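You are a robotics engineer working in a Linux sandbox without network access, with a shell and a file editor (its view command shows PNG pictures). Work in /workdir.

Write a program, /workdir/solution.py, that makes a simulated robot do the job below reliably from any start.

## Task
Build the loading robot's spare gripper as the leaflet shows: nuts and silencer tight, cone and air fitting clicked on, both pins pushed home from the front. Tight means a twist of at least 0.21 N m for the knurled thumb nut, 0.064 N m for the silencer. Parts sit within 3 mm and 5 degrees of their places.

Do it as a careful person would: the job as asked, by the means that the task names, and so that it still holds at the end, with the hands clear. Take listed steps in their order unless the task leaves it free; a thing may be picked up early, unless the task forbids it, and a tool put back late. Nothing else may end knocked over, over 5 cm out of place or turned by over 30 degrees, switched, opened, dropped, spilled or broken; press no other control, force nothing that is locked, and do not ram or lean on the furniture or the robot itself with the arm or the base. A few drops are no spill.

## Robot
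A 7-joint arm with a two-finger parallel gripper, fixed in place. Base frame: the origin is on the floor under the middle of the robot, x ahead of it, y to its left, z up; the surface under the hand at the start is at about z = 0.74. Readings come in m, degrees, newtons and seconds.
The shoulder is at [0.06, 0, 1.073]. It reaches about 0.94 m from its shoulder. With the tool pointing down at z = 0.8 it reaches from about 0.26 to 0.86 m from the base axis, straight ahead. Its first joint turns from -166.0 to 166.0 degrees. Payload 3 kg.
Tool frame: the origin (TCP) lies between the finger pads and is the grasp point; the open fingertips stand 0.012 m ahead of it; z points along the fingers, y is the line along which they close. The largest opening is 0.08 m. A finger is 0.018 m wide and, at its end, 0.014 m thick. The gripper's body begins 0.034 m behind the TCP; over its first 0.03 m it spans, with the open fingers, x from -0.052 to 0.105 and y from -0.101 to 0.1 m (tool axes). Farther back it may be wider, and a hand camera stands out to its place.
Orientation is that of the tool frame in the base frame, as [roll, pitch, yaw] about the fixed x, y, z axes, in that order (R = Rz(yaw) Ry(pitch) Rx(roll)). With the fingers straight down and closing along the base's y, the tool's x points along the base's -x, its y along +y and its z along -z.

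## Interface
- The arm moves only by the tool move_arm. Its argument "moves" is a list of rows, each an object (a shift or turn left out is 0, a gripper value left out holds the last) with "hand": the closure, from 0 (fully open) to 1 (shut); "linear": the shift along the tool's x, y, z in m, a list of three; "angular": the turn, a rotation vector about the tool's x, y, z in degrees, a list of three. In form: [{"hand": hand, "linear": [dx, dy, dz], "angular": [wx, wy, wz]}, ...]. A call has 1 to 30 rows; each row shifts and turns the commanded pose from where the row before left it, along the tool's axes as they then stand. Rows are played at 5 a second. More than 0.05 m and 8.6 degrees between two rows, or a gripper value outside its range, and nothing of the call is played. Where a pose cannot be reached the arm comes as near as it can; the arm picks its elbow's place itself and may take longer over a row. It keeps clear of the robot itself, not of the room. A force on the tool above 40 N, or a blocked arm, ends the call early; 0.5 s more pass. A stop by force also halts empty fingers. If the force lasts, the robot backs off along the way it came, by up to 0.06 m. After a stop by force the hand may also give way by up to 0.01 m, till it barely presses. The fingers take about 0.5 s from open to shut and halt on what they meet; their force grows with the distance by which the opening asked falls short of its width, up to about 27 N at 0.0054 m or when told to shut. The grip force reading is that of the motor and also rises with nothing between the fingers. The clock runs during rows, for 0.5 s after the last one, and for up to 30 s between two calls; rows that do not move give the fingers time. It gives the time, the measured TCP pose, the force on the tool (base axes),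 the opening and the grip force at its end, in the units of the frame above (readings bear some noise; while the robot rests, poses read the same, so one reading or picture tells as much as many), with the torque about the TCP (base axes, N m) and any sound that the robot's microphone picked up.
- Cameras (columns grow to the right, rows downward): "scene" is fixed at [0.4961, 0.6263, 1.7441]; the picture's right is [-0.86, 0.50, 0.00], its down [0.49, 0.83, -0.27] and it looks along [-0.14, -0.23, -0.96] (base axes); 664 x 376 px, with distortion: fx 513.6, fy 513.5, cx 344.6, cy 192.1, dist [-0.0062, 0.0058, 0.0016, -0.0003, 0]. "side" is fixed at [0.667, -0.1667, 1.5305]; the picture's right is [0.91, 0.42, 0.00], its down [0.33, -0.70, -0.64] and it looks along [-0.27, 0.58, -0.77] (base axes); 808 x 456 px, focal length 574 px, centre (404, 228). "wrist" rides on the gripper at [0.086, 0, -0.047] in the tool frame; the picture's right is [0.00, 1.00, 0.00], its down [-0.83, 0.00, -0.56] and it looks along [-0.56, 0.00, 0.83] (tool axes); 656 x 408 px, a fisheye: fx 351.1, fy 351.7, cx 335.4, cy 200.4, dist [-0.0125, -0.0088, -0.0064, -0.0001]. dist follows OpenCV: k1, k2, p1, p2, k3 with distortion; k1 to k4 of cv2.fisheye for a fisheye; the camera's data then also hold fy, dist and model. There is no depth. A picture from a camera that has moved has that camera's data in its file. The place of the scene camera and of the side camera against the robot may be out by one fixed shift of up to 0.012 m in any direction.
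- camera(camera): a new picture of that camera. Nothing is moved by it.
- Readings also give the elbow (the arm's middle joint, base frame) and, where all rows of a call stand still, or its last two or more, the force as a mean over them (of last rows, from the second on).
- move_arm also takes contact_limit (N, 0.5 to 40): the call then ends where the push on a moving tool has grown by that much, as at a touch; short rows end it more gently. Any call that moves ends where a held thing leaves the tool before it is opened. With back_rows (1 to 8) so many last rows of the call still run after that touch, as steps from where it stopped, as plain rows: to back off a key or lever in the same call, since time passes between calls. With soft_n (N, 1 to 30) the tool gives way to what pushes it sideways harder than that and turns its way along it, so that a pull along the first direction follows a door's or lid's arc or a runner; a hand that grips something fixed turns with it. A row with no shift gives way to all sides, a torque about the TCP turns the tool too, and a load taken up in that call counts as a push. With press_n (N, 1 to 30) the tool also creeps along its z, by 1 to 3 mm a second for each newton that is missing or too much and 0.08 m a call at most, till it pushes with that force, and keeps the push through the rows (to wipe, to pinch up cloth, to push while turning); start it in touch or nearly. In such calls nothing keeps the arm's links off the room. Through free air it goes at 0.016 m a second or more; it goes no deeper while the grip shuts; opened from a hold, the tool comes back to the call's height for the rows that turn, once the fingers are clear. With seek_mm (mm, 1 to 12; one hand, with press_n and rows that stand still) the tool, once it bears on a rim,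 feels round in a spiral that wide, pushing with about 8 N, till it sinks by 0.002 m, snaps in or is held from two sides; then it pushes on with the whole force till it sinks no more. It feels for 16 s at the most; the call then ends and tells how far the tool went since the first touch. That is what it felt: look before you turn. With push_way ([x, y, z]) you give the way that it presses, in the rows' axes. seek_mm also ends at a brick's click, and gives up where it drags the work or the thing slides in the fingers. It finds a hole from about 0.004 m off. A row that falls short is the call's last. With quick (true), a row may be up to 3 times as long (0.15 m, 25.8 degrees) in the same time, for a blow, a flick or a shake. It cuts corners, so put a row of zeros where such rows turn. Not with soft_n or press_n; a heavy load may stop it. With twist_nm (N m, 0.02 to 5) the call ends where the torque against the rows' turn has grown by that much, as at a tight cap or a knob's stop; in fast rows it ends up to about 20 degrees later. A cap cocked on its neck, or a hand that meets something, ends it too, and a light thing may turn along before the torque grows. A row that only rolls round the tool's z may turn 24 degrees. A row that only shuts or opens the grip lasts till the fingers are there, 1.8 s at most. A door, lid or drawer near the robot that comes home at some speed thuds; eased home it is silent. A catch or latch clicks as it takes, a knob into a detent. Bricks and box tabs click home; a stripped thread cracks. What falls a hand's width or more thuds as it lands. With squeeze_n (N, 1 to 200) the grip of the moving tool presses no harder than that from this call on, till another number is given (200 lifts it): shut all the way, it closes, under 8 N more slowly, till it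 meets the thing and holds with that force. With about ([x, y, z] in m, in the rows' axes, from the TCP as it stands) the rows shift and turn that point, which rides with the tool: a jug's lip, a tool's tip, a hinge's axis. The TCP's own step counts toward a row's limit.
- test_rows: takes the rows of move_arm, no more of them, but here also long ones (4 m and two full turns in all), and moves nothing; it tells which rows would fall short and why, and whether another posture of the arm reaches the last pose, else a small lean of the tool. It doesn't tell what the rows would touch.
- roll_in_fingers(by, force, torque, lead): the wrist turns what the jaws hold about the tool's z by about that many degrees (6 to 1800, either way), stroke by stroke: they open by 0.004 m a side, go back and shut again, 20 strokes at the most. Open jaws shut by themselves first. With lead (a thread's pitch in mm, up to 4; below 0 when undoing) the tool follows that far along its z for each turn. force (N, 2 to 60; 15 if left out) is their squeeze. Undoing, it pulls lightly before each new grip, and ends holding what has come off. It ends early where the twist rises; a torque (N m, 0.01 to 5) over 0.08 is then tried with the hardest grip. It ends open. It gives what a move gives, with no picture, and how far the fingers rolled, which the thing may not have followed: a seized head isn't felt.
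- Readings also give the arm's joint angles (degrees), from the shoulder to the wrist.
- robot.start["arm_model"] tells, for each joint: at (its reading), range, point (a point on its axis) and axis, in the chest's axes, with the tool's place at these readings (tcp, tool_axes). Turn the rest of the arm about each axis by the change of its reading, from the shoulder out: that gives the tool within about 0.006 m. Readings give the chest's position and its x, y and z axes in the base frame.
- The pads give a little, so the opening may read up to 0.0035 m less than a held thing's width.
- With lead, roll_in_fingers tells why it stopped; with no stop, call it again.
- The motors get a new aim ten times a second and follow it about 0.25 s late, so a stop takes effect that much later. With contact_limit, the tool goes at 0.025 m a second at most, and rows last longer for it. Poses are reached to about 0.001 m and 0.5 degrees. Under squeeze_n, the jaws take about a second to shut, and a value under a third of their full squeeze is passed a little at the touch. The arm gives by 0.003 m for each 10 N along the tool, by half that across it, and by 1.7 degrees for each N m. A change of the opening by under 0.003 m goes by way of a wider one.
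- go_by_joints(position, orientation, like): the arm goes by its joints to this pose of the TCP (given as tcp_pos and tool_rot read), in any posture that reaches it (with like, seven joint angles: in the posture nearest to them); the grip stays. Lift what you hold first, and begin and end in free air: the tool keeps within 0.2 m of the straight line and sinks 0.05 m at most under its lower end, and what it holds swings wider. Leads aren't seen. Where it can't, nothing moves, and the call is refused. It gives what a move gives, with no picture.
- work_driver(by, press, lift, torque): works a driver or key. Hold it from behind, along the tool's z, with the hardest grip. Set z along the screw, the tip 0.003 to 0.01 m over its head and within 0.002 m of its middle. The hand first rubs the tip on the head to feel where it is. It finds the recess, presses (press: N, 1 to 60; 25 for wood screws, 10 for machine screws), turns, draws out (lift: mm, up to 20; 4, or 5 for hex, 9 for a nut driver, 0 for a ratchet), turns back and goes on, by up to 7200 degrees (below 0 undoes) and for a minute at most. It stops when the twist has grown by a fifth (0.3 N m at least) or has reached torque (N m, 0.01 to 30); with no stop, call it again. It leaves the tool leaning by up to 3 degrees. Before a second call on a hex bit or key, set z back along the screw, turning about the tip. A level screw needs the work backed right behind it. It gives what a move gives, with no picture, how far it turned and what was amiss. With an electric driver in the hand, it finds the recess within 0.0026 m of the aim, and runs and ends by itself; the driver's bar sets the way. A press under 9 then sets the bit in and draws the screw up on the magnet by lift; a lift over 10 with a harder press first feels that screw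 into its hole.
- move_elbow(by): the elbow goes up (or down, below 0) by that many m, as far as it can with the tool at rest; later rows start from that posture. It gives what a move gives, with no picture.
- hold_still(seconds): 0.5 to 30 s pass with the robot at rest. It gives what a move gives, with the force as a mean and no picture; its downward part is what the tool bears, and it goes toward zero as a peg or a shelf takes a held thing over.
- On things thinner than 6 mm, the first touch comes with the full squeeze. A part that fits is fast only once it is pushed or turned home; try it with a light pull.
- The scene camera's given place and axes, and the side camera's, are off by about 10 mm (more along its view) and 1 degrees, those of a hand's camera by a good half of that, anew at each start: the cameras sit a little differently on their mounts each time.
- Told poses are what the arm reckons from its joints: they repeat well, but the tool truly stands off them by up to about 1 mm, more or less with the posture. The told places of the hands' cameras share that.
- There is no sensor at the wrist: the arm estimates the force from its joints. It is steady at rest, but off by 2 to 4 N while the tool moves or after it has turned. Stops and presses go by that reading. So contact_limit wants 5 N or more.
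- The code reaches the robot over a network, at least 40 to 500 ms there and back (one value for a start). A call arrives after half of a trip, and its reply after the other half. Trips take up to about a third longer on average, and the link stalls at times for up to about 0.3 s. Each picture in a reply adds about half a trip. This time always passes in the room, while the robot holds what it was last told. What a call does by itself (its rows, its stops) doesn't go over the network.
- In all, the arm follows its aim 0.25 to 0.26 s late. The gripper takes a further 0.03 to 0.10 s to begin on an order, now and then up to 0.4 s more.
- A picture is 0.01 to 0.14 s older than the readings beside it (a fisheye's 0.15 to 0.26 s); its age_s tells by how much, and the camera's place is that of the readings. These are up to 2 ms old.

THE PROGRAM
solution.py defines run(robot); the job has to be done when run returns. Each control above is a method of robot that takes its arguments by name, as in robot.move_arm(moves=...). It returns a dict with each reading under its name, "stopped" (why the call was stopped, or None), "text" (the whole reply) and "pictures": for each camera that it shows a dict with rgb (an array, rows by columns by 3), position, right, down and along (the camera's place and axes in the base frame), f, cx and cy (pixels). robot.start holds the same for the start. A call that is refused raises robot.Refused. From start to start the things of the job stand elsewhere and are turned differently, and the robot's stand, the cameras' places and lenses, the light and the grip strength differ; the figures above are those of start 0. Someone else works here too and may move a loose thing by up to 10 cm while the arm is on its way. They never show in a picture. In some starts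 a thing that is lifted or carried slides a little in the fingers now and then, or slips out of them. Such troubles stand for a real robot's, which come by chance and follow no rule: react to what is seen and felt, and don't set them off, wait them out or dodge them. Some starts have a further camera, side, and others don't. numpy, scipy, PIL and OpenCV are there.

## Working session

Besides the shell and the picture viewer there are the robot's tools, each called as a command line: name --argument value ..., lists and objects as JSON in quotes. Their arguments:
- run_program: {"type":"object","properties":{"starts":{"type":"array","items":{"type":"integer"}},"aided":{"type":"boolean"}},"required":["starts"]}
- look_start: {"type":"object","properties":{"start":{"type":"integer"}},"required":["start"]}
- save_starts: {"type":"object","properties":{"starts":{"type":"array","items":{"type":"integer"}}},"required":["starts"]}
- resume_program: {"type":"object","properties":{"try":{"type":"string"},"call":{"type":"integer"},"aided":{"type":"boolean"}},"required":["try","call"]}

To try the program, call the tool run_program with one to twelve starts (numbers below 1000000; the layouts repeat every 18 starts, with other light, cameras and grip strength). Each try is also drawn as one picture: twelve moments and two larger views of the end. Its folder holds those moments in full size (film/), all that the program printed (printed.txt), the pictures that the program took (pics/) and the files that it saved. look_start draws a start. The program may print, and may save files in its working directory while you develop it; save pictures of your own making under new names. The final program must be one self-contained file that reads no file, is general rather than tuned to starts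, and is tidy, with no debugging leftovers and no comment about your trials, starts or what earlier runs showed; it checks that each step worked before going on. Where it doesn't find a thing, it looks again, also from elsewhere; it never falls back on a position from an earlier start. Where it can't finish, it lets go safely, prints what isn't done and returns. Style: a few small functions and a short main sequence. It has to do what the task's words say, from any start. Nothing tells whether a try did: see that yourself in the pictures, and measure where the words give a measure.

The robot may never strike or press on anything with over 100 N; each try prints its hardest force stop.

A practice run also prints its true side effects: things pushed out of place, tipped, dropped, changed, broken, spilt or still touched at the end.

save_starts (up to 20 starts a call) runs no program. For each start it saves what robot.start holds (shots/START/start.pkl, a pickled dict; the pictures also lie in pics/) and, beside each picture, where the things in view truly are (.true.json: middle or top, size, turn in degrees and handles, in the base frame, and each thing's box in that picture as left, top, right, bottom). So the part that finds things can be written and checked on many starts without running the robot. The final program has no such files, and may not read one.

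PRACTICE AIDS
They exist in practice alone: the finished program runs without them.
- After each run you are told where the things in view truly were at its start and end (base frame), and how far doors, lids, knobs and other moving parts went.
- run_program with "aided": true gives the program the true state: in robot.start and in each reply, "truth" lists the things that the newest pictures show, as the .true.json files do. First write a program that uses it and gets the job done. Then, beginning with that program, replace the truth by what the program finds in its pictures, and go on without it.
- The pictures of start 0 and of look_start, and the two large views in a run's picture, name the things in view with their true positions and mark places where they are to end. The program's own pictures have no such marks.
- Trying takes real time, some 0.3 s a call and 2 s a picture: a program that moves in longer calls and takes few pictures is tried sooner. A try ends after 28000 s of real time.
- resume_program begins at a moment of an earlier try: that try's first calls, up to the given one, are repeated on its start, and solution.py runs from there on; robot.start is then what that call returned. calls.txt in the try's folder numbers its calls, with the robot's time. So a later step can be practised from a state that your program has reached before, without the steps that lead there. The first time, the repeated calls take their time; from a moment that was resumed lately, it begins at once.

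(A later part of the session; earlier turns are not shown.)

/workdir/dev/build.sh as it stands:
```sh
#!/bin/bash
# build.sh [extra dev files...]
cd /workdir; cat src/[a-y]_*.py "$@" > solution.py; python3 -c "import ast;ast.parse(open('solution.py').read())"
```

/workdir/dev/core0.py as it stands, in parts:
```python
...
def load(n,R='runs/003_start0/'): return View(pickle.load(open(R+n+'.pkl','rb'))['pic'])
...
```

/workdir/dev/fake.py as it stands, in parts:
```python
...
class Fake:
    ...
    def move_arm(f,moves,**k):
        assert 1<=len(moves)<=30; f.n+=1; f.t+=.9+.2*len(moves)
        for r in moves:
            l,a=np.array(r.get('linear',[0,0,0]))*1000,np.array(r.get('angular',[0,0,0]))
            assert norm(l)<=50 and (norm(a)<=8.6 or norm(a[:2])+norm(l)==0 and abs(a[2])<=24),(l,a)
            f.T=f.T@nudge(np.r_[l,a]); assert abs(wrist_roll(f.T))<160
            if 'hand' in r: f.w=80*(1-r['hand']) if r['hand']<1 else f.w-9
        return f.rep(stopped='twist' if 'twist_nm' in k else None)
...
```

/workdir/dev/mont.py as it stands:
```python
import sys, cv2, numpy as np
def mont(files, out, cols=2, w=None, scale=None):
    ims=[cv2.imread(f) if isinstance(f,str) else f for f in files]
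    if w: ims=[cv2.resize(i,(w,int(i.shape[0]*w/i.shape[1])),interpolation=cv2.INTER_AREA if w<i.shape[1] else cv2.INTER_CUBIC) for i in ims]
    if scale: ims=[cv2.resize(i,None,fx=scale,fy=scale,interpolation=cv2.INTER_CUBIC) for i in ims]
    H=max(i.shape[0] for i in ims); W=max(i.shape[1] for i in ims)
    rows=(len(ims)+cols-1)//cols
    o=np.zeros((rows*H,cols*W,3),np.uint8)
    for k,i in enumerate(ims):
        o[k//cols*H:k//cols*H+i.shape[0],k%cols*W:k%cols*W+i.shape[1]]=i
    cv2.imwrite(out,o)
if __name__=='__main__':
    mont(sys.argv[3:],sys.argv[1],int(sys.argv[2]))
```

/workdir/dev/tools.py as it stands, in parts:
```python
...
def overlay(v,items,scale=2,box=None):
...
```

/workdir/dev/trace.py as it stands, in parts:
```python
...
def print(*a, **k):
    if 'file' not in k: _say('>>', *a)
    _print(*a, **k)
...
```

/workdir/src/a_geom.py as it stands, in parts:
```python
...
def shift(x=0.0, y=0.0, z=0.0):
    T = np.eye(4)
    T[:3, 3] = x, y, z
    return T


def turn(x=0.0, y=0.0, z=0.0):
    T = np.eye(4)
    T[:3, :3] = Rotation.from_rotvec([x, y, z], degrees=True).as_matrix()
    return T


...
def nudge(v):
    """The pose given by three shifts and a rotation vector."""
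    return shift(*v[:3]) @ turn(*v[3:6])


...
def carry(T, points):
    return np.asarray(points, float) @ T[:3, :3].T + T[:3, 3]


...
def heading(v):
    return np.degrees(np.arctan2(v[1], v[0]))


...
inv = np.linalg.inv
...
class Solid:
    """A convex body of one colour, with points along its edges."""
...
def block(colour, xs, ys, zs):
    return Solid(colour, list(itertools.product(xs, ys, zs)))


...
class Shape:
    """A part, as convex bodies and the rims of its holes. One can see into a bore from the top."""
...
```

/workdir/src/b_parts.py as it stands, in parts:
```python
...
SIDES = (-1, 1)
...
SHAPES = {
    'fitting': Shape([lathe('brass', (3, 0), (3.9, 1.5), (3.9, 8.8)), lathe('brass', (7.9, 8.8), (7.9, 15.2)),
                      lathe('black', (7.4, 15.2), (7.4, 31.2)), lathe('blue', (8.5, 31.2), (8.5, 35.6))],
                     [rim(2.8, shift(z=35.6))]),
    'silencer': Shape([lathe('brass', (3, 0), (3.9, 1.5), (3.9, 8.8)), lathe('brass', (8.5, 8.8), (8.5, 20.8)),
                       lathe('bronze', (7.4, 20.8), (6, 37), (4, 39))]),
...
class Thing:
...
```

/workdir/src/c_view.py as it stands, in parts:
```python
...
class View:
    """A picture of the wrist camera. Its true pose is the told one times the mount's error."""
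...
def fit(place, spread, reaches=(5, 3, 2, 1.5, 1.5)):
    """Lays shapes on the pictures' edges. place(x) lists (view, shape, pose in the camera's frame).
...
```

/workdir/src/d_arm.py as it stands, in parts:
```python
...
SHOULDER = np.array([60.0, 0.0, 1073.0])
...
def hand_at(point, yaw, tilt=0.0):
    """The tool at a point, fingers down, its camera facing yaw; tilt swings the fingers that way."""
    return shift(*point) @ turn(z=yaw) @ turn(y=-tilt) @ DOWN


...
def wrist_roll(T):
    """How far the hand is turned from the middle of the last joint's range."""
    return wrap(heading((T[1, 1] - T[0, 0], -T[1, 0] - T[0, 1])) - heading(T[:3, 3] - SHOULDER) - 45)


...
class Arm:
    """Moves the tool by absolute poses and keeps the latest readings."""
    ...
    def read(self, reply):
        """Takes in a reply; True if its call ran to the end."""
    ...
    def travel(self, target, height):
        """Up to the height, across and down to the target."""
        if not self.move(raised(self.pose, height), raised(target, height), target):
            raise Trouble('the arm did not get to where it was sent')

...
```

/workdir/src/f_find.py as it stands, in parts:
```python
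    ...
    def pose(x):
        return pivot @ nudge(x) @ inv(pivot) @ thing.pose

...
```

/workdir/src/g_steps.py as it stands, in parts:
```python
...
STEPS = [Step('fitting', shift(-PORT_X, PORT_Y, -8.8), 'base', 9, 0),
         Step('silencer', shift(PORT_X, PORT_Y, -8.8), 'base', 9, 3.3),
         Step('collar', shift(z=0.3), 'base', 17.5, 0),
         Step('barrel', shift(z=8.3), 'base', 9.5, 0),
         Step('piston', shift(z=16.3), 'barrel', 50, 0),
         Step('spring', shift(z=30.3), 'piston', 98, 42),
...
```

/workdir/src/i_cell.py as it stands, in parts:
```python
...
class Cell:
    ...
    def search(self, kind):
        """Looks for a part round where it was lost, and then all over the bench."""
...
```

```bash
cd /workdir && grep -h "out of reach" runs/012_start24/log.txt runs/012_start30/log.txt | cut -c1-420 | sed 's/wrist_force.*joint angles/J/' | awk 'NR<=2 || NR==9|| NR==10'; grep -h "^#71[0-3] " runs/012_start18/log.txt | cut -c1-500| sed 's/wrist_force.*gripper_width/W/'; python3 - <<'P'
import re
for s in (18,32,24,31,19):
    out=[];last=None
    for l in open(f'/workdir/runs/012_start{s}/log.txt'):
        m=re.search(r'joint angles: (\[.*?\])',l)
        if m:
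            J=eval(m.group(1))
            if last is None or abs(J[2]-last)>20:
                out.append(l.split()[0]+str([round(j) for j in J]).replace(' ','')); last=J[2]
    print(s,' '.join(out))
P
grep "err" runs/012_start32/trace.txt | grep "inspect" | cut -c1-30,70-150 | head -14; head -2 runs/012_start32/trace.txt
```

```text
#604 move_arm n=17 {} t: 930.9 | tcp_pos: [0.2067, 0.7935, 0.8208] | tool_rot: [-179.7, 0.3, -81.9] | J: [73.7, 80.8, 22.9, 25.4, -23.6, 75.4, -14.5] | out of reach, approached as far as the arm can: row 16 (row 16: the arm is stretched; short by 0.014 m and 1.0 degrees)
#607 move_arm n=18 {} t: 939.4 | tcp_pos: [0.2086, 0.7934, 0.827] | tool_rot: [-180.0, 0.5, -82.3] | J: [74.9, 82.1, 20.3, 21.6, -20.5, 77.2, -15.4] | out of reach, approached as far as the arm can: row 17 (row 17: the arm is stretched; short by 0.019 m and 1.0 degrees)
#205 move_arm n=16 {} t: 306.8 | tcp_pos: [0.1973, 0.7945, 0.9186] | tool_rot: [180.0, 0.5, -38.2] | J: [80.3, 70.3, -0.8, 28.5, 1.3, 81.0, -62.0] | out of reach, approached as far as the arm can: row 15 (row 15: the arm is stretched; short by 0.012 m and 3.0 degrees)
#208 move_arm n=17 {} t: 315.2 | tcp_pos: [0.1986, 0.7952, 0.9191] | tool_rot: [-179.8, 0.6, -38.3] | J: [79.8, 70.7, 0.7, 27.8, -0.3, 81.1, -61.6] | out of reach, approached as far as the arm can: row 16 (row 16: the arm is stretched; short by 0.012 m and 3.0 degrees)
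#710 move_arm n=2 {} t: 1143.1 | tcp_pos: [0.4448, 0.3537, 0.8885] | tool_rot: [-178.7, 59.3, -44.6] | W: 0.0317 | grip_force: 25.0 | joint angles: [-105.7, -39.7, 125.8, 118.0, 78.2, 97.8, -153.9]
#711 move_arm n=1 {'squeeze_n': 200} t: 1144.0 | tcp_pos: [0.4447, 0.3533, 0.8878] | tool_rot: [-178.1, 59.4, -44.1] | W: 0.0439 | grip_force: 13.1 | joint angles: [-105.8, -39.7, 125.9, 118.0, 78.3, 97.8, -154.3]
#712 move_arm n=4 {} t: 1145.1 | tcp_pos: [0.4457, 0.3525, 0.8979] | tool_rot: [-177.8, 59.3, -43.8] | W: 0.0434 | grip_force: 1.0 | joint angles: [-105.1, -38.7, 124.9, 118.2, 77.8, 98.1, -153.7] | stopped in row 3: the held thing left the tool; the commanded pose is now the measured one
#713 move_arm n=16 {} t: 1148.9 | tcp_pos: [0.4227, 0.352, 0.9951] | tool_rot: [180.0, 19.8, -135.5] | W: 0.0408 | grip_force: 0.1 | joint angles: [-35.9, -41.9, 80.0, 141.3, 65.9, 44.1, -44.8]
18 #1[29,-4,23,123,1,75,-1] #21[9,27,2,92,-1,73,1] #27[36,2,30,129,-1,71,0] #31[13,38,8,102,-8,41,-17] #58[-13,21,49,142,-34,29,-140] #179[24,8,17,158,5,-6,-10] #307[2,20,54,130,-25,41,-108] #311[22,18,33,130,-17,37,-13] #634[-35,19,88,128,-23,53,-67] #649[-78,12,127,146,-26,23,26] #713[-36,-42,80,141,66,44,-45] #715[-77,-37,109,150,68,38,-70] #729[-48,-44,136,145,148,-10,-102] #736[-105,-8,164,126,164,-29,-153]
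32 #1[-60,-3,18,123,1,75,-1] #7[-36,14,-25,129,6,67,-6] #23[-68,32,-45,96,20,83,-14] #27[-25,-21,-21,152,-7,69,6] #49[62,-48,-144,95,-35,49,4] #59[12,-41,-89,150,-60,50,-124] #61[29,-42,-111,148,-73,41,-115] #272[106,73,-80,163,95,71,-69] #323[32,76,-101,141,73,86,-68] #360[54,61,-72,125,74,59,-68] #371[37,55,-98,143,62,66,-72] #386[60,56,-70,162,96,52,-83] #392[36,38,-99,143,48,55,-143] #403[60,55,-73,141,77,54,-63] #413[50,37,-94,148,52,49,-181] #548[77,58,-71,145,84,54,-79] #702[30,43,-98,150,82,48,-83] #704[30,46,-75,130,60,54,-111] #714[40,39,-100,144,49,56,-134] #728[42,56,-68,130,73,54,-63] #740[36,49,-95,144,60,60,-63] #753[-12,59,-71,130,76,57,-12] #759[56,36,-114,144,38,59,-130] #769[26,45,-79,128,56,58,-73] #788[48,50,-113,153,73,55,-70] #790[-22,43,-69,142,67,43,-99] #801[76,70,-102,168,51,48,-37] #803[65,61,-80,166,65,33,-36] #812[71,44,-119,165,72,41,-63] #818[48,34,-90,165,145,40,-124] #835[72,43,-120,165,70,40,-62] #841[48,30,-92,164,145,38,-128] #857[75,40,-123,165,68,37,-60] #863[48,23,-95,163,146,34,-136] #879[77,39,-125,166,67,36,-60] #881[-28,19,-53,156,52,20,-37] #884[48,-17,-149,157,-45,12,-94] #897[-2,-2,-90,174,-22,7,-33] #910[-41,11,-28,168,49,6,-80] #923[26,46,-82,168,87,46,-69] #935[52,48,-113,160,77,51,-76] #943[13,21,-80,169,71,22,-68] #949[-8,34,-54,162,104,27,-92] #953[27,19,-115,146,48,84,-72] #967[32,28,-91,162,135,43,-131] #985[55,43,-116,161,74,45,-74] #987[-15,54,-60,107,58,57,-44] #996[49,43,-107,144,48,61,-46] #1006[3,44,-68,117,50,56,-49] #1016[28,38,-96,132,32,72,-44] #1024[57,39,-120,154,63,45,-65]
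24 #1[64,-3,-1,123,0,75,0] #51[-6,36,32,125,70,2,-112] #58[90,31,-10,111,-50,77,-38] #100[31,23,19,132,-16,27,-153] #213[65,14,-12,148,2,-2,6] #310[63,18,13,138,-9,25,-41] #396[33,29,33,114,-23,43,-110] #399[52,26,13,115,-8,40,-9] #401[32,30,33,114,-23,43,-111] #404[52,26,13,115,-9,40,-8] #406[32,30,34,114,-24,43,-110] #414[51,26,13,115,-9,40,-8] #416[32,30,34,114,-24,44,-110] #419[51,26,13,115,-9,40,-9] #421[32,30,34,114,-24,43,-110] #424[51,26,13,115,-9,40,-8] #426[32,30,34,114,-24,43,-111] #429[51,26,13,115,-9,40,-8] #431[32,30,34,114,-24,43,-110] #434[51,26,14,115,-9,40,-9] #436[32,30,34,114,-24,43,-110] #439[51,26,14,115,-9,40,-8] #441[32,30,34,114,-25,43,-109] #447[60,13,4,130,-24,19,40] #459[9,21,41,121,-20,45,-122] #579[29,9,18,139,-15,13,16] #590[19,19,39,118,-16,48,-61] #602[37,10,19,136,-23,16,31] #620[61,5,-4,136,-12,20,23]
31 #1[61,-3,-4,123,0,75,0] #21[36,29,-27,92,13,74,-8] #27[67,4,5,127,0,72,0] #34[39,39,-15,106,16,37,-25] #73[51,28,-37,132,35,30,73] #85[118,13,-70,150,126,32,-140] #94[92,21,-40,142,32,26,-188] #258[114,20,-61,131,25,43,-49] #268[109,52,-36,75,31,63,-32] #280[121,13,-69,130,17,47,-29] #289[154,11,-97,146,23,16,-7] #291[132,24,-41,137,34,28,-42] #302[121,19,-69,130,25,46,-21] #323[143,15,-94,123,17,59,-5]
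19 #1[27,-5,-45,123,-3,75,3] #23[-14,34,-76,116,29,81,-23] #25[42,29,-96,133,26,76,-23] #29[48,46,-60,87,33,92,-21] #58[-1,20,-36,142,31,24,-187] #161[25,28,-60,129,36,43,-56] #197[23,51,-39,83,35,59,-44] #204[33,19,-70,129,24,47,-37] #213[61,17,-91,145,34,19,-13] #215[22,15,-54,154,36,21,-48] #221[3,24,-31,149,54,15,-68] #225[27,16,-63,130,21,45,-47] #240[24,21,-32,155,58,13,-114] #246[33,18,-66,128,23,46,-94] #260[42,34,-45,134,52,31,-63] #388[52,22,-73,141,39,18,-7] #390[37,34,-38,123,37,35,-41] #406[18,29,-61,130,36,42,-59] #416[-3,17,-40,132,20,36,-159] #502[31,5,-72,148,17,11,-12] #504[14,41,-35,106,33,44,-23] #524[30,4,-64,147,-2,12,13] #526[8,46,-24,95,24,44,-34] #572[-33,-2,-45,157,-2,24,4] #582[-14,1,-25,128,0,50,-84] #606[-50,20,-2,156,40,1,-47] #610[76,36,-95,143,6,50,16] #612[59,37,-74,143,10,38,20] #618[88,14,-113,152,22,16,0] #620[70,-11,-144,156,-22,17,-7] #630[28,-50,-86,153,-12,34,3] #633[51,-52,-108,143,-14,25,-2] #638[16,-14,-59,152,-39,19,36] #640[89,-59,-136,81,-45,58,-32] #650[69,-29,-97,126,-36,56,-52] #662[28,-11,-61,142,-31,26,37] #664[88,-51,-126,101,-50,55,-77] #686[16,-13,-56,145,-29,24,28]
#48 105s   inspect -0.5 [(-0.5[-1.  -1.4  0.1] tilt 0
#291 408s   inspect -2.3 [(-2. [-1.2 -0.3  0.4] tilt 0
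#312 444s   inspect -1.3 [(-1.[-1.2 -1.7  0.4] tilt 0
#359 603s   inspect -0.2 [(-0.[-0.5 -1.   0.4] tilt 0
#379 637s   inspect -0.1 [(-0. [-0.5 -1.   0.4] tilt 0
#402 678s   inspect -1.8 [(-1.r [-1.9 -1.   0.4] tilt 0
#544 886s   inspect -1.5 [(-1. [-1.3 -1.1  0.7] tilt 0
#703 1108s   inspect -1.3 [(-1r [-1.1 -0.8  0.7] tilt 0
#727 1153s   inspect -1.2 [(-1r [-1.2 -0.3  0.1] tilt 0
#747 1182s   inspect -1.2 [(-1rr [-1.2 -0.3  0.2] tilt 0
#768 1219s   inspect -1.1 [(-1err [-1.8 -1.1  1.2] tilt 0
#789 1254s   inspect -1.1 [(-1r [-1.3 -1.6  1.2] tilt 0
#813 1320s   inspect 2.4 [(2.4[-1.  -0.3  0.4] tilt 45
#836 1381s   inspect 2.4 [(2.4-1.7  0.4  0.4] tilt 45
#30 43s   stock ['pin[249, -124, -16]z0.0 0.79', 'pin[164, -170, -24]z-0.0 0.76'] missing {}
#30 43s base [ 279.6 -377.   772.1    0.     0.  -134.9] mount [-0.9  4.2 -1.1  0.6  0.1  0.2]
```

```bash
cd /workdir && ls runs/012_start19/pics | head -5; cat >> dev/tools.py <<'P'
def states(run): return pickle.load(open(f'/workdir/runs/{run}/states.pkl','rb'))
def picview(run,st,k=None):
    k=k or st['pic']; f=f'/workdir/runs/{run}/pics/{k:03d}_wrist'
    j=json.load(open(f+'.json')); j['rgb']=cv2.imread(f+'.png')[...,::-1].copy()
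    return View(j,st['opening'],st['mount'],st['mat'])
def things(L): return [Thing(*t) for t in L]
P
cat runs/012_start19/pics/555_wrist.json | head -c 600; cat > /tmp/a1.py <<'P'
exec(open('/workdir/dev/tools.py').read())
run='012_start19'; S=states(run); ims=[]
for key in [(545,'look'),(555,'regard'),(571,'inspect'),(583,'regard')]:
    st=S[key]; v=picview(run,st)
    if key[1]=='look': T=st['after']
    elif key[1]=='regard': T=st['pose']@st['before']
    else: T=st['base']@STEPS[st['step']].seat
    ims.append(overlay(v,[(SHAPES['jaw'],T)],3,620))
cv2.imwrite('/tmp/o.png',np.vstack([np.hstack(ims[:2]),np.hstack(ims[2:])]))
P
OMP_NUM_THREADS=1 python3 /tmp/a1.py
```

```text
000_scene.json
000_scene.png
000_side.json
000_side.png
000_wrist.jsoncat: runs/012_start19/pics/555_wrist.json: No such file or directory
Traceback (most recent call last):
  File "/tmp/a1.py", line 4, in <module>
    st=S[key]; v=picview(run,st)
                 ~~~~~~~^^^^^^^^
  File "<string>", line 42, in picview
FileNotFoundError: [Errno 2] No such file or directory: '/workdir/runs/012_start19/pics/545_wrist.json'
```

```bash
cd /workdir && ls runs/012_start19/pics | tail -3; grep -c " camera " runs/012_start19/log.txt; python3 - <<'P'
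import pickle,glob
for f in sorted(glob.glob('/workdir/shots/*/start.pkl'))[:18]:
    d=pickle.load(open(f,'rb')); print(f.split('/')[-2],d['chest position'],d['elbow'],[round(j) for j in d['joint angles']],end=' | ')
print(); print(d.keys()); print(d['arm_model'])
P
sed -i "s|    k=k or st\['pic'\]; f=|    k=k or st['pic']; k=[int(l.split()[0][1:]) for l in open(f'/workdir/runs/{run}/log.txt') if l.split()[1]=='camera'].index(k)+1; f=|" dev/tools.py; OMP_NUM_THREADS=1 python3 /tmp/a1.py
```

```text
731_wrist.png
743_wrist.json
743_wrist.png
66
0 [-0.0, 0.0002, 1.0729] [0.095, 0.0539, 1.3929] [57, -3, 0, 124, 0, 59, 57] | 1 [0.0001, -0.0, 1.0728] [0.0422, 0.0971, 1.3838] [-80, -32, -1, 150, -1, 62, -81] | 10 [-0.0001, -0.0001, 1.0729] [0.0769, 0.0181, 1.3991] [46, -10, 0, 134, 0, 56, 46] | 11 [-0.0001, -0.0, 1.0731] [0.001, -0.038, 1.3919] [0, -23, -28, 140, -12, 61, -20] | 12 [0.0, -0.0001, 1.073] [0.0459, -0.017, 1.3989] [51, -18, 0, 136, 0, 63, 51] | 13 [0.0002, -0.0001, 1.0731] [0.0461, -0.0169, 1.3992] [52, -19, 0, 135, 0, 64, 52] | 14 [-0.0, 0.0, 1.073] [0.0649, -0.0278, 1.3981] [-74, -10, -2, 129, 0, 61, -76] | 15 [0.0001, -0.0, 1.0728] [-0.018, -0.0259, 1.3892] [19, -29, 1, 146, 0, 63, 20] | 16 [-0.0001, -0.0001, 1.073] [0.058, 0.0009, 1.4003] [33, -15, 1, 136, 0, 59, 34] | 17 [-0.0001, 0.0002, 1.0729] [0.048, -0.0479, 1.3959] [77, -23, 1, 134, 0, 70, 78] | 2 [-0.0, 0.0001, 1.0731] [-0.0852, -0.061, 1.359] [24, -43, 2, 148, 2, 76, 26] | 3 [0.0001, -0.0001, 1.0729] [-0.0379, -0.054, 1.3802] [26, -35, -3, 152, -2, 62, 24] | 4 [-0.0001, 0.0, 1.0728] [-0.005, -0.082, 1.3819] [16, -25, -48, 137, -21, 62, -19] | 5 [-0.0, -0.0, 1.0731] [0.0801, 0.031, 1.398] [54, -8, 1, 128, 0, 60, 55] | 6 [-0.0002, 0.0001, 1.0731] [0.0201, 0.014, 1.3971] [59, -14, 31, 128, 8, 64, 86]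 | 7 [0.0, -0.0001, 1.0732] [0.025, -0.038, 1.3959] [48, -24, 0, 135, 0, 69, 48] | 8 [-0.0, -0.0001, 1.0729] [0.0409, -0.011, 1.399] [38, -18, 2, 139, 1, 59, 39] | 9 [0.0001, -0.0001, 1.073] [0.01, 0.025, 1.3952] [50, -14, 41, 123, 10, 67, 86] | 
dict_keys(['stopped', 'text', 't', 'tcp_pos', 'tool_rot', 'wrist_force', 'wrist_torque', 'gripper_width', 'grip_force', 'joint angles', 'elbow', 'chest position', 'chest axes', 'pictures', 'arm_model'])
{'at': [49.71, -13.56, 40.68, 123.31, 9.54, 67.3, 85.88], 'range': [[-164.0, 164.0], [-99.0, 99.0], [-164.0, 164.0], [6.0, 174.0], [-164.0, 164.0], [-33.0, 179.0], [-209.0, 119.0]], 'point': [[0.06, 0.0, 0.0], [0.06, 0.0, 0.0], [0.0121, -0.0565, 0.3072], [0.0104, 0.0247, 0.3219], [0.0244, 0.4103, 0.249], [0.0244, 0.4103, 0.249], [0.0307, 0.4982, 0.142]], 'axis': [[0.0, 0.0, 1.0], [-0.7628, 0.6466, 0.0], [-0.1516, -0.1788, 0.9721], [-0.9882, 0.0071, -0.1528], [0.0661, 0.9204, -0.3853], [-0.9974, 0.0718, 0.0002], [-0.0002, 0.0006, -1.0]], 'slides': [False, False, False, False, False, False, False], 'tcp': [0.0307, 0.4983, 0.042], 'tool_axes': [[-1.0, -0.0001, 0.0002], [-0.0001, 1.0, 0.0006], [-0.0002, 0.0006, -1.0]]}Traceback (most recent call last):
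  File "/tmp/a1.py", line 4, in <module>
    st=S[key]; v=picview(run,st)
                 ~~~~~~~^^^^^^^^
  File "<string>", line 42, in picview
FileNotFoundError: [Errno 2] No such file or directory: '/workdir/runs/012_start19/pics/049_wrist.json'
```

```bash
cd /workdir && python3 - <<'P'
s=open('dev/tools.py').read()
i=s.index('def picview')
s=s[:i]+'''def picview(run,st,k=None):
    k=k or st['pic']; calls=[int(l.split()[0][1:]) for l in open(f'/workdir/runs/{run}/log.txt') if l.split()[1]=='camera']
    F=sorted(glob.glob(f'/workdir/runs/{run}/pics/*_wrist.png'),key=lambda f:int(os.path.basename(f).split('_')[0])); f=F[len(F)-len(calls)+calls.index(k)][:-4]
    j=json.load(open(f+'.json')); j['rgb']=cv2.imread(f+'.png')[...,::-1].copy()
    return View(j,st['opening'],st['mount'],st['mat'])
def things(L): return [Thing(*t) for t in L]
'''
open('dev/tools.py','w').write(s)
P
ls runs/012_start19/pics/*wrist.png | wc -l; OMP_NUM_THREADS=1 python3 /tmp/a1.py
```

```text
67
```

```bash
cd /workdir && cat > dev/e13.py <<'P'

def run(robot):
    arm = Arm(robot)
    def show(tag, r):
        arm.read(r); print(tag, round(r['t'], 1), np.round(r['joint angles']).astype(int).tolist(), np.round(np.array(r['elbow']) * 1000), arm.pose[:3, 3].round(1), [l for l in r['text'].split('\n') if not l.startswith(('t:', 'tcp', 'tool', 'wrist', 'grip', 'joint a', 'chest', 'elbow:', 'mean'))], flush=True)
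    def still(tag): show(tag, robot.move_arm(moves=[{}]))
    def like():
        az = heading(arm.pose[:3, 3] - SHOULDER); return [az, 0, 0, 125, 0, 55, -45 - wrist_roll(arm.pose)]
    def joints(tag):
        try: show(tag, robot.go_by_joints(position=(arm.pose[:3, 3] / 1000).tolist(), orientation=Rotation.from_matrix(arm.pose[:3, :3]).as_euler('xyz', degrees=True).tolist(), like=like()))
        except robot.Refused as e: print(tag, 'refused', e)
    def elbow(tag):
        try: show(tag, robot.move_elbow(by=0.3))
        except robot.Refused as e: print(tag, 'refused', e)
    def drift():
        for r, az, yaw, tilt in ((480, -30, 100, 0), (300, -60, -60, 0), (650, -70, -60, 0), (450, -40, -140, 0)):
            arm.travel(hand_at(carry(shift(60) @ turn(z=az), [r, 0, 1060]), az + 45 + yaw, tilt), 1060)
    still('start')
    drift(); still('drift'); elbow('elbow'); elbow('elbow')
    drift(); still('drift'); joints('joints'); joints('joints')
    for az, yaw, tilt in ((-40, 90, 55), (-40, 0, 55), (-40, 0, -40), (-40, -60, 45)):
        arm.travel(hand_at(carry(shift(60) @ turn(z=az), [480, 0, 1050]), az + yaw, tilt), 1050); still(f'lean {yaw} {tilt}'); elbow('elbow')
        arm.travel(hand_at(carry(shift(60) @ turn(z=az), [480, 0, 1050]), az, 0), 1050); still('back'); elbow('elbow'); joints('joints')
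    for r in (300, 260, 760):
        arm.travel(hand_at(carry(shift(60) @ turn(z=-20), [r, 0, 1000]), 80, 0), 1000); still(f'r {r}'); elbow('elbow'); joints('joints')
P
dev/build.sh dev/e13.py
```

```text
(no output)
```

run_program --starts '[32]'

```text
start 32: the program ran to its end; ended at 108 s after 56 calls; force stops 0; side effects: none; picture: runs/013_start32/film.png
truly, at the start (base frame, m): seal collar middle [0.373, -0.009, 0.744], turned -171.0 degrees; cylinder barrel middle [0.562, -0.052, 0.769], turned -101.0 degrees; piston middle [0.503, -0.325, 0.796], turned -19.0 degrees; return spring middle [0.567, -0.154, 0.756], turned 21.0 degrees; gripper head middle [0.325, -0.195, 0.758], turned 165.0 degrees; rod bush middle [0.43, -0.362, 0.759], turned 41.0 degrees; gripper jaw middle [0.09, -0.5, 0.782], turned 59.0 degrees; lock pin middle [0.042, -0.374, 0.748], turned -68.0 degrees; jaw pad middle [0.355, -0.504, 0.757], turned -133.0 degrees; gripper jaw middle [0.403, -0.399, 0.782], turned -103.0 degrees; lock pin middle [0.015, -0.466, 0.756], turned -135.0 degrees; jaw pad middle [0.29, -0.581, 0.757], turned 32.0 degrees; drive cone middle [0.493, -0.253, 0.754], turned 154.0 degrees; knurled thumb nut middle [0.473, -0.163, 0.75], turned -140.0 degrees; knurled thumb nut middle [0.469, -0.055, 0.75], turned 164.0 degrees; air fitting middle [0.12, -0.643, 0.765], turned -135.0 degrees
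truly, at the end (base frame, m): seal collar middle [0.373, -0.009, 0.744], turned -171.0 degrees; cylinder barrel middle [0.562, -0.052, 0.769], turned -101.0 degrees; piston middle [0.503, -0.325, 0.796], turned -19.0 degrees; return spring middle [0.567, -0.154, 0.756], turned 21.0 degrees; gripper head middle [0.325, -0.195, 0.758], turned 165.0 degrees; rod bush middle [0.43, -0.362, 0.759], turned 41.0 degrees; gripper jaw middle [0.09, -0.5, 0.782], turned 59.0 degrees; lock pin middle [0.042, -0.374, 0.748], turned -68.0 degrees; jaw pad middle [0.355, -0.504, 0.757], turned -133.0 degrees; gripper jaw middle [0.403, -0.399, 0.782], turned -103.0 degrees; lock pin middle [0.015, -0.466, 0.756], turned -135.0 degrees; jaw pad middle [0.29, -0.581, 0.757], turned 32.0 degrees; drive cone middle [0.493, -0.253, 0.754], turned 154.0 degrees; knurled thumb nut middle [0.473, -0.163, 0.75], turned -140.0 degrees; knurled thumb nut middle [0.469, -0.055, 0.75], turned 164.0 degrees; air fitting middle [0.12, -0.643, 0.765], turned -135.0 degrees
40 71.7 [-38, 16, -2, 100, 0, 105, -1] [ 187. -103. 1355.] [ 427.8 -308.7 1050.2] ["joints allow a turn about the tool's z of: [120.0, -210.0]"]
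elbow 72.7 [-38, 16, -2, 100, 0, 105, -1] [ 187. -103. 1355.] [ 427.8 -308.7 1050.2] ['out of reach, approached as far as the arm can: row 1']
back 75.8 [-37, -10, -3, 134, -1, 57, 0] [  77.  -18. 1399.] [ 426.8 -308.2 1050.4] ["joints allow a turn about the tool's z of: [120.0, -210.0]"]
elbow 76.8 [-37, -10, -3, 134, -1, 57, 0] [  77.  -18. 1399.] [ 426.8 -308.2 1050.3] ['out of reach, approached as far as the arm can: row 1']
joints 77.7 [-37, -10, -3, 134, -1, 57, 0] [  77.  -18. 1399.] [ 426.8 -308.2 1050.4] []
lean -60 45 81.9 [-67, -18, 36, 145, -49, 43, 104] [  92.   48. 1395.] [ 428.3 -309.2 1049.6] ["joints allow a turn about the tool's z of: [90.0, -320.0]"]
elbow 83.5 [-32, -14, 2, 144, -59, 50, 110] [6.5e+01 1.0e+00 1.4e+03] [ 427.8 -308.7 1049.7] ['out of reach, approached as far as the arm can: row 1']
back 87.7 [-11, -12, -28, 133, -6, 57, 5] [  60.  -39. 1397.] [ 427.9 -308.5 1050.3] ["joints allow a turn about the tool's z of: [110.0, -250.0]"]
elbow 88.7 [-11, -12, -28, 133, -6, 57, 5] [  60.  -39. 1397.] [ 427.9 -308.5 1050.3] ['out of reach, approached as far as the arm can: row 1']
joints 90.4 [-39, -10, -1, 133, 0, 57, 0] [  79.  -17. 1399.] [ 428.  -308.5 1050.7] []
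r 300 95.5 [-12, -42, -9, 167, -7, 55, -95] [ -89.   19. 1363.] [ 341.7 -102.5  999.3] ["joints allow a turn about the tool's z of: [270.0, -160.0]"]
elbow 96.5 [-12, -42, -9, 167, -7, 55, -95] [ -89.   19. 1363.] [ 341.7 -102.5  999.3] ['out of reach, approached as far as the arm can: row 1']
joints 97.4 [-12, -42, -9, 167, -7, 55, -95] [ -89.   19. 1363.] [ 341.7 -102.5  999.3] []
r 260 99.8 [-13, -53, -8, 173, -7, 60, -94] [-139.   34. 1330.] [304.5 -89.1 999.4] ["joints allow a turn about the tool's z of: [80.0, -160.0]"]
elbow 100.7 [-13, -53, -8, 173, -7, 60, -94] [-139.   34. 1330.] [304.5 -89.1 999.4] ['out of reach, approached as far as the arm can: row 1']
joints 101.8 [-19, -52, -2, 173, -1, 60, -99] [-129.   62. 1332.] [304.7 -89.2 999.3] []
r 760 106.2 [-18, 45, -3, 62, 2, 73, -101] [ 326.  -91. 1240.] [ 773.6 -260.5 1000.5] ["joints allow a turn about the tool's z of: [230.0, -120.0]"]
elbow 107.2 [-18, 45, -3, 62, 2, 73, -101] [ 326.  -91. 1240.] [ 773.6 -260.5 1000.5] ['out of reach, approached as far as the arm can: row 1']
joints 108.1 [-20, 45, 0, 62, 0, 73, -100] [ 323.  -96. 1240.] [ 773.5 -260.4 1000.6] []
```

View /tmp/o.png

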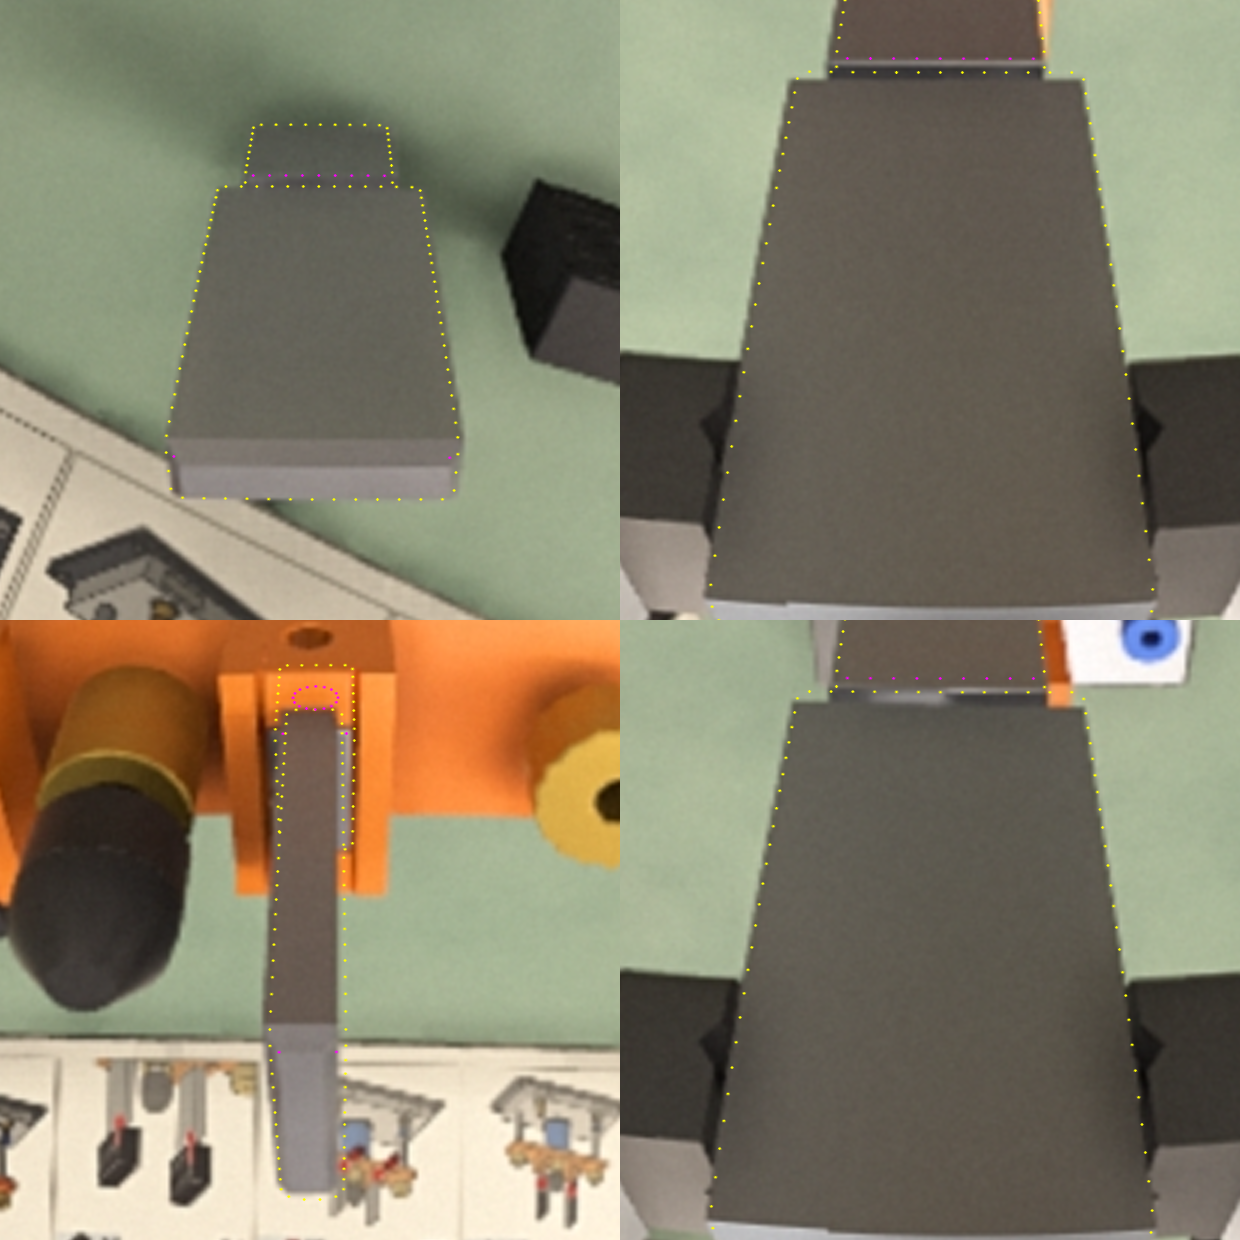

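```bash
cd /workdir && head -12 runs/013_start32/printed.txt | cut -c1-170; cat > /tmp/a2.py <<'P'
exec(open('/workdir/dev/tools.py').read())
D=[]
for run in ('012_start19','012_start32','012_start18'):
    S=states(run)
    for key,st in S.items():
        if key[1]=='look' and st['before'][0]=='jaw': D.append((run,key,picview(run,st),st['after'],np.array([1,1,.05,.05,.05,1]) if st['after'][2,2]>.9 else np.array([1,1,1,1,1,1.])))
        if key[1]=='regard' and st['load'][0]=='jaw' and run!='012_start18': D.append((run,key,picview(run,st),st['pose']@st['before'],np.array([.4,.4,.3,.4,.4,.4])))
print([(r[-2:],k) for r,k,*_ in D])
def jaw(p):
    fx,fy,f0,f1,bx,by,b0,c0,top,ix,iy=p
    return Shape([block('grey',(-fx,fx),(-fy,fy),(f0,f1)),Solid('grey',[(sx*(bx-cx),sy*(by-cy),z) for sx in SIDES for sy in SIDES for cx,cy,z in ((0,0,b0),(0,0,c0),(ix,iy,top))])])
# smooth parametrisation: keep the edge list, move points linearly with the parameters
p=np.array([5.9,11.5,.5,21,4,15.8,22.3,81,85.2,1.5,1.5])
for it in range(3):
    sh=jaw(p); E0=sh.edges[:,0].copy(); n0=len(sh.solids[0].edges)
    def pts(q):
        P=E0.copy(); f=P[:n0]; f[:,0]*=q[0]/p[0]; f[:,1]*=q[1]/p[1]; f[:,2]=np.interp(f[:,2],p[2:4],q[2:4])
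        b=P[n0:]; z=b[:,2].copy()
        b[:,0]*=np.interp(z,p[6:9],[q[4],q[4],q[4]-q[9]])/np.interp(z,p[6:9],[p[4],p[4],p[4]-p[9]])
        b[:,1]*=np.interp(z,p[6:9],[q[5],q[5],q[5]-q[10]])/np.interp(z,p[6:9],[p[5],p[5],p[5]-p[10]])
        b[:,2]=np.interp(z,p[6:9],q[6:9]); return P
    def place(x):
        s=copy.copy(sh); s.edges=sh.edges.copy(); s.edges[:,0]=pts(p+x[:11])
        s.seen_from=sh.seen_from
        return [(v,s,inv(v.pose)@T@nudge(x[11+6*i:17+6*i])) for i,(_,_,v,T,_) in enumerate(D)]
    x,share=fit(place,np.r_[np.ones(11)*1.5,np.concatenate([d[4] for d in D])],(4,3,2,1.5,1.5)); p=p+x[:11]; print(p,share)
print(x[11:].reshape(-1,6))
ims=[overlay(v,[(jaw(p),T@nudge(x[11+6*i:17+6*i]))],2,400) for i,(_,_,v,T,_) in enumerate(D)][:12]
ims+=[ims[0]*0]*(12-len(ims))
cv2.imwrite('/tmp/o.png',np.vstack([np.hstack(ims[i:i+4]) for i in (0,4,8)]))
P
OMP_NUM_THREADS=1 python3 /tmp/a2.py
```

```text
start 0.8 [-67, -22, -1, 137, 0, 65, -68] [  43.   36. 1397.] [ 217.9 -401.  1102.5] ["joints allow a turn about the tool's z of: [230.0, -150.0]"]
drift 17.8 [-75, -19, 33, 137, 12, 59, 86] [  94.   47. 1394.] [ 406.7 -289.4 1060.7] ["joints allow a turn about the tool's z of: [70.0, -310.0]"]
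elbow 19.2 [-52, -16, 12, 137, 4, 58, 92] [  67.   18. 1399.] [ 406.5 -289.6 1060.7] ['out of reach, approached as far as the arm can: row 1']
elbow 20.2 [-52, -16, 12, 137, 4, 58, 92] [  67.   18. 1399.] [ 406.6 -289.5 1060.9] ['out of reach, approached as far as the arm can: row 1']
drift 41.0 [-60, -17, 19, 137, 6, 59, 90] [  75.   27. 1398.] [ 405.3 -289.6 1059.7] ["joints allow a turn about the tool's z of: [30.0, -310.0]"]
joints 42.0 [-56, -16, 16, 138, 5, 59, 91] [  72.   23. 1399.] [ 405.1 -289.6 1059.6] []
joints 42.9 [-56, -16, 16, 138, 5, 59, 91] [  72.   23. 1399.] [ 405.2 -289.6 1059.7] []
lean 90 55 49.8 [36, -50, -85, 133, 6, 58, -97] [ -84. -207. 1280.] [ 427.6 -308.  1049.6] ["joints allow a turn about the tool's z of: [260.0, -150.0]"]
elbow 51.7 [31, -6, -88, 129, 48, 77, -128] [  76.  -87. 1387.] [ 427.9 -308.3 1049.3] ['out of reach, approached as far as the arm can: row 1']
back 56.5 [-27, -10, -13, 133, -2, 57, 2] [  72.  -26. 1398.] [ 428.  -308.3 1051. ] ["joints allow a turn about the tool's z of: [120.0, -210.0]"]
elbow 57.5 [-27, -10, -13, 133, -2, 57, 2] [  72.  -26. 1398.] [ 428.  -308.3 1051. ] ['out of reach, approached as far as the arm can: row 1']
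joints 58.7 [-37, -10, -3, 133, 0, 57, 0] [  78.  -19. 1399.] [ 427.9 -308.4 1050.9] []
[('19', (545, 'look')), ('19', (555, 'regard')), ('19', (573, 'look')), ('19', (583, 'regard')), ('32', (749, 'look')), ('32', (760, 'regard')), ('32', (770, 'look')), ('32', (781, 'regard')), ('18', (625, 'look')), ('18', (652, 'look')), ('18', (668, 'look'))]
[ 5.85 11.87  1.87 22.41  3.99 16.05 22.41 82.71 85.08  1.55  1.51] 0.8008130081300813
[ 5.87 11.87  2.22 22.82  4.01 16.01 22.62 83.13 84.66  0.96  1.5 ] 0.8042918454935623
[ 5.88 11.87  2.24 22.88  3.97 16.02 22.65 82.98 84.78  1.09  0.4 ] 0.8018264840182648
[[ 0.41 -0.31  0.01  0.   -0.   -0.12]
 [ 0.3   0.58 -0.04  0.28  0.13  0.07]
 [-0.02 -0.1   0.    0.    0.   -0.55]
 [-0.15  0.19  0.19 -0.04 -0.02 -0.13]
 [-0.02 -0.   -0.01  0.    0.01  0.39]
 [-0.24  0.23 -0.24  0.07 -0.09  0.05]
 [ 0.02 -0.   -0.   -0.   -0.01  0.02]
 [-0.04  0.3  -0.03 -0.08 -0.09 -0.03]
 [-0.59 -0.27  0.    0.    0.    0.28]
 [ 0.1  -0.27 -0.09 -0.1  -0.08  0.05]
 [ 0.56  0.14  0.33  0.03  0.07  0.02]]
```

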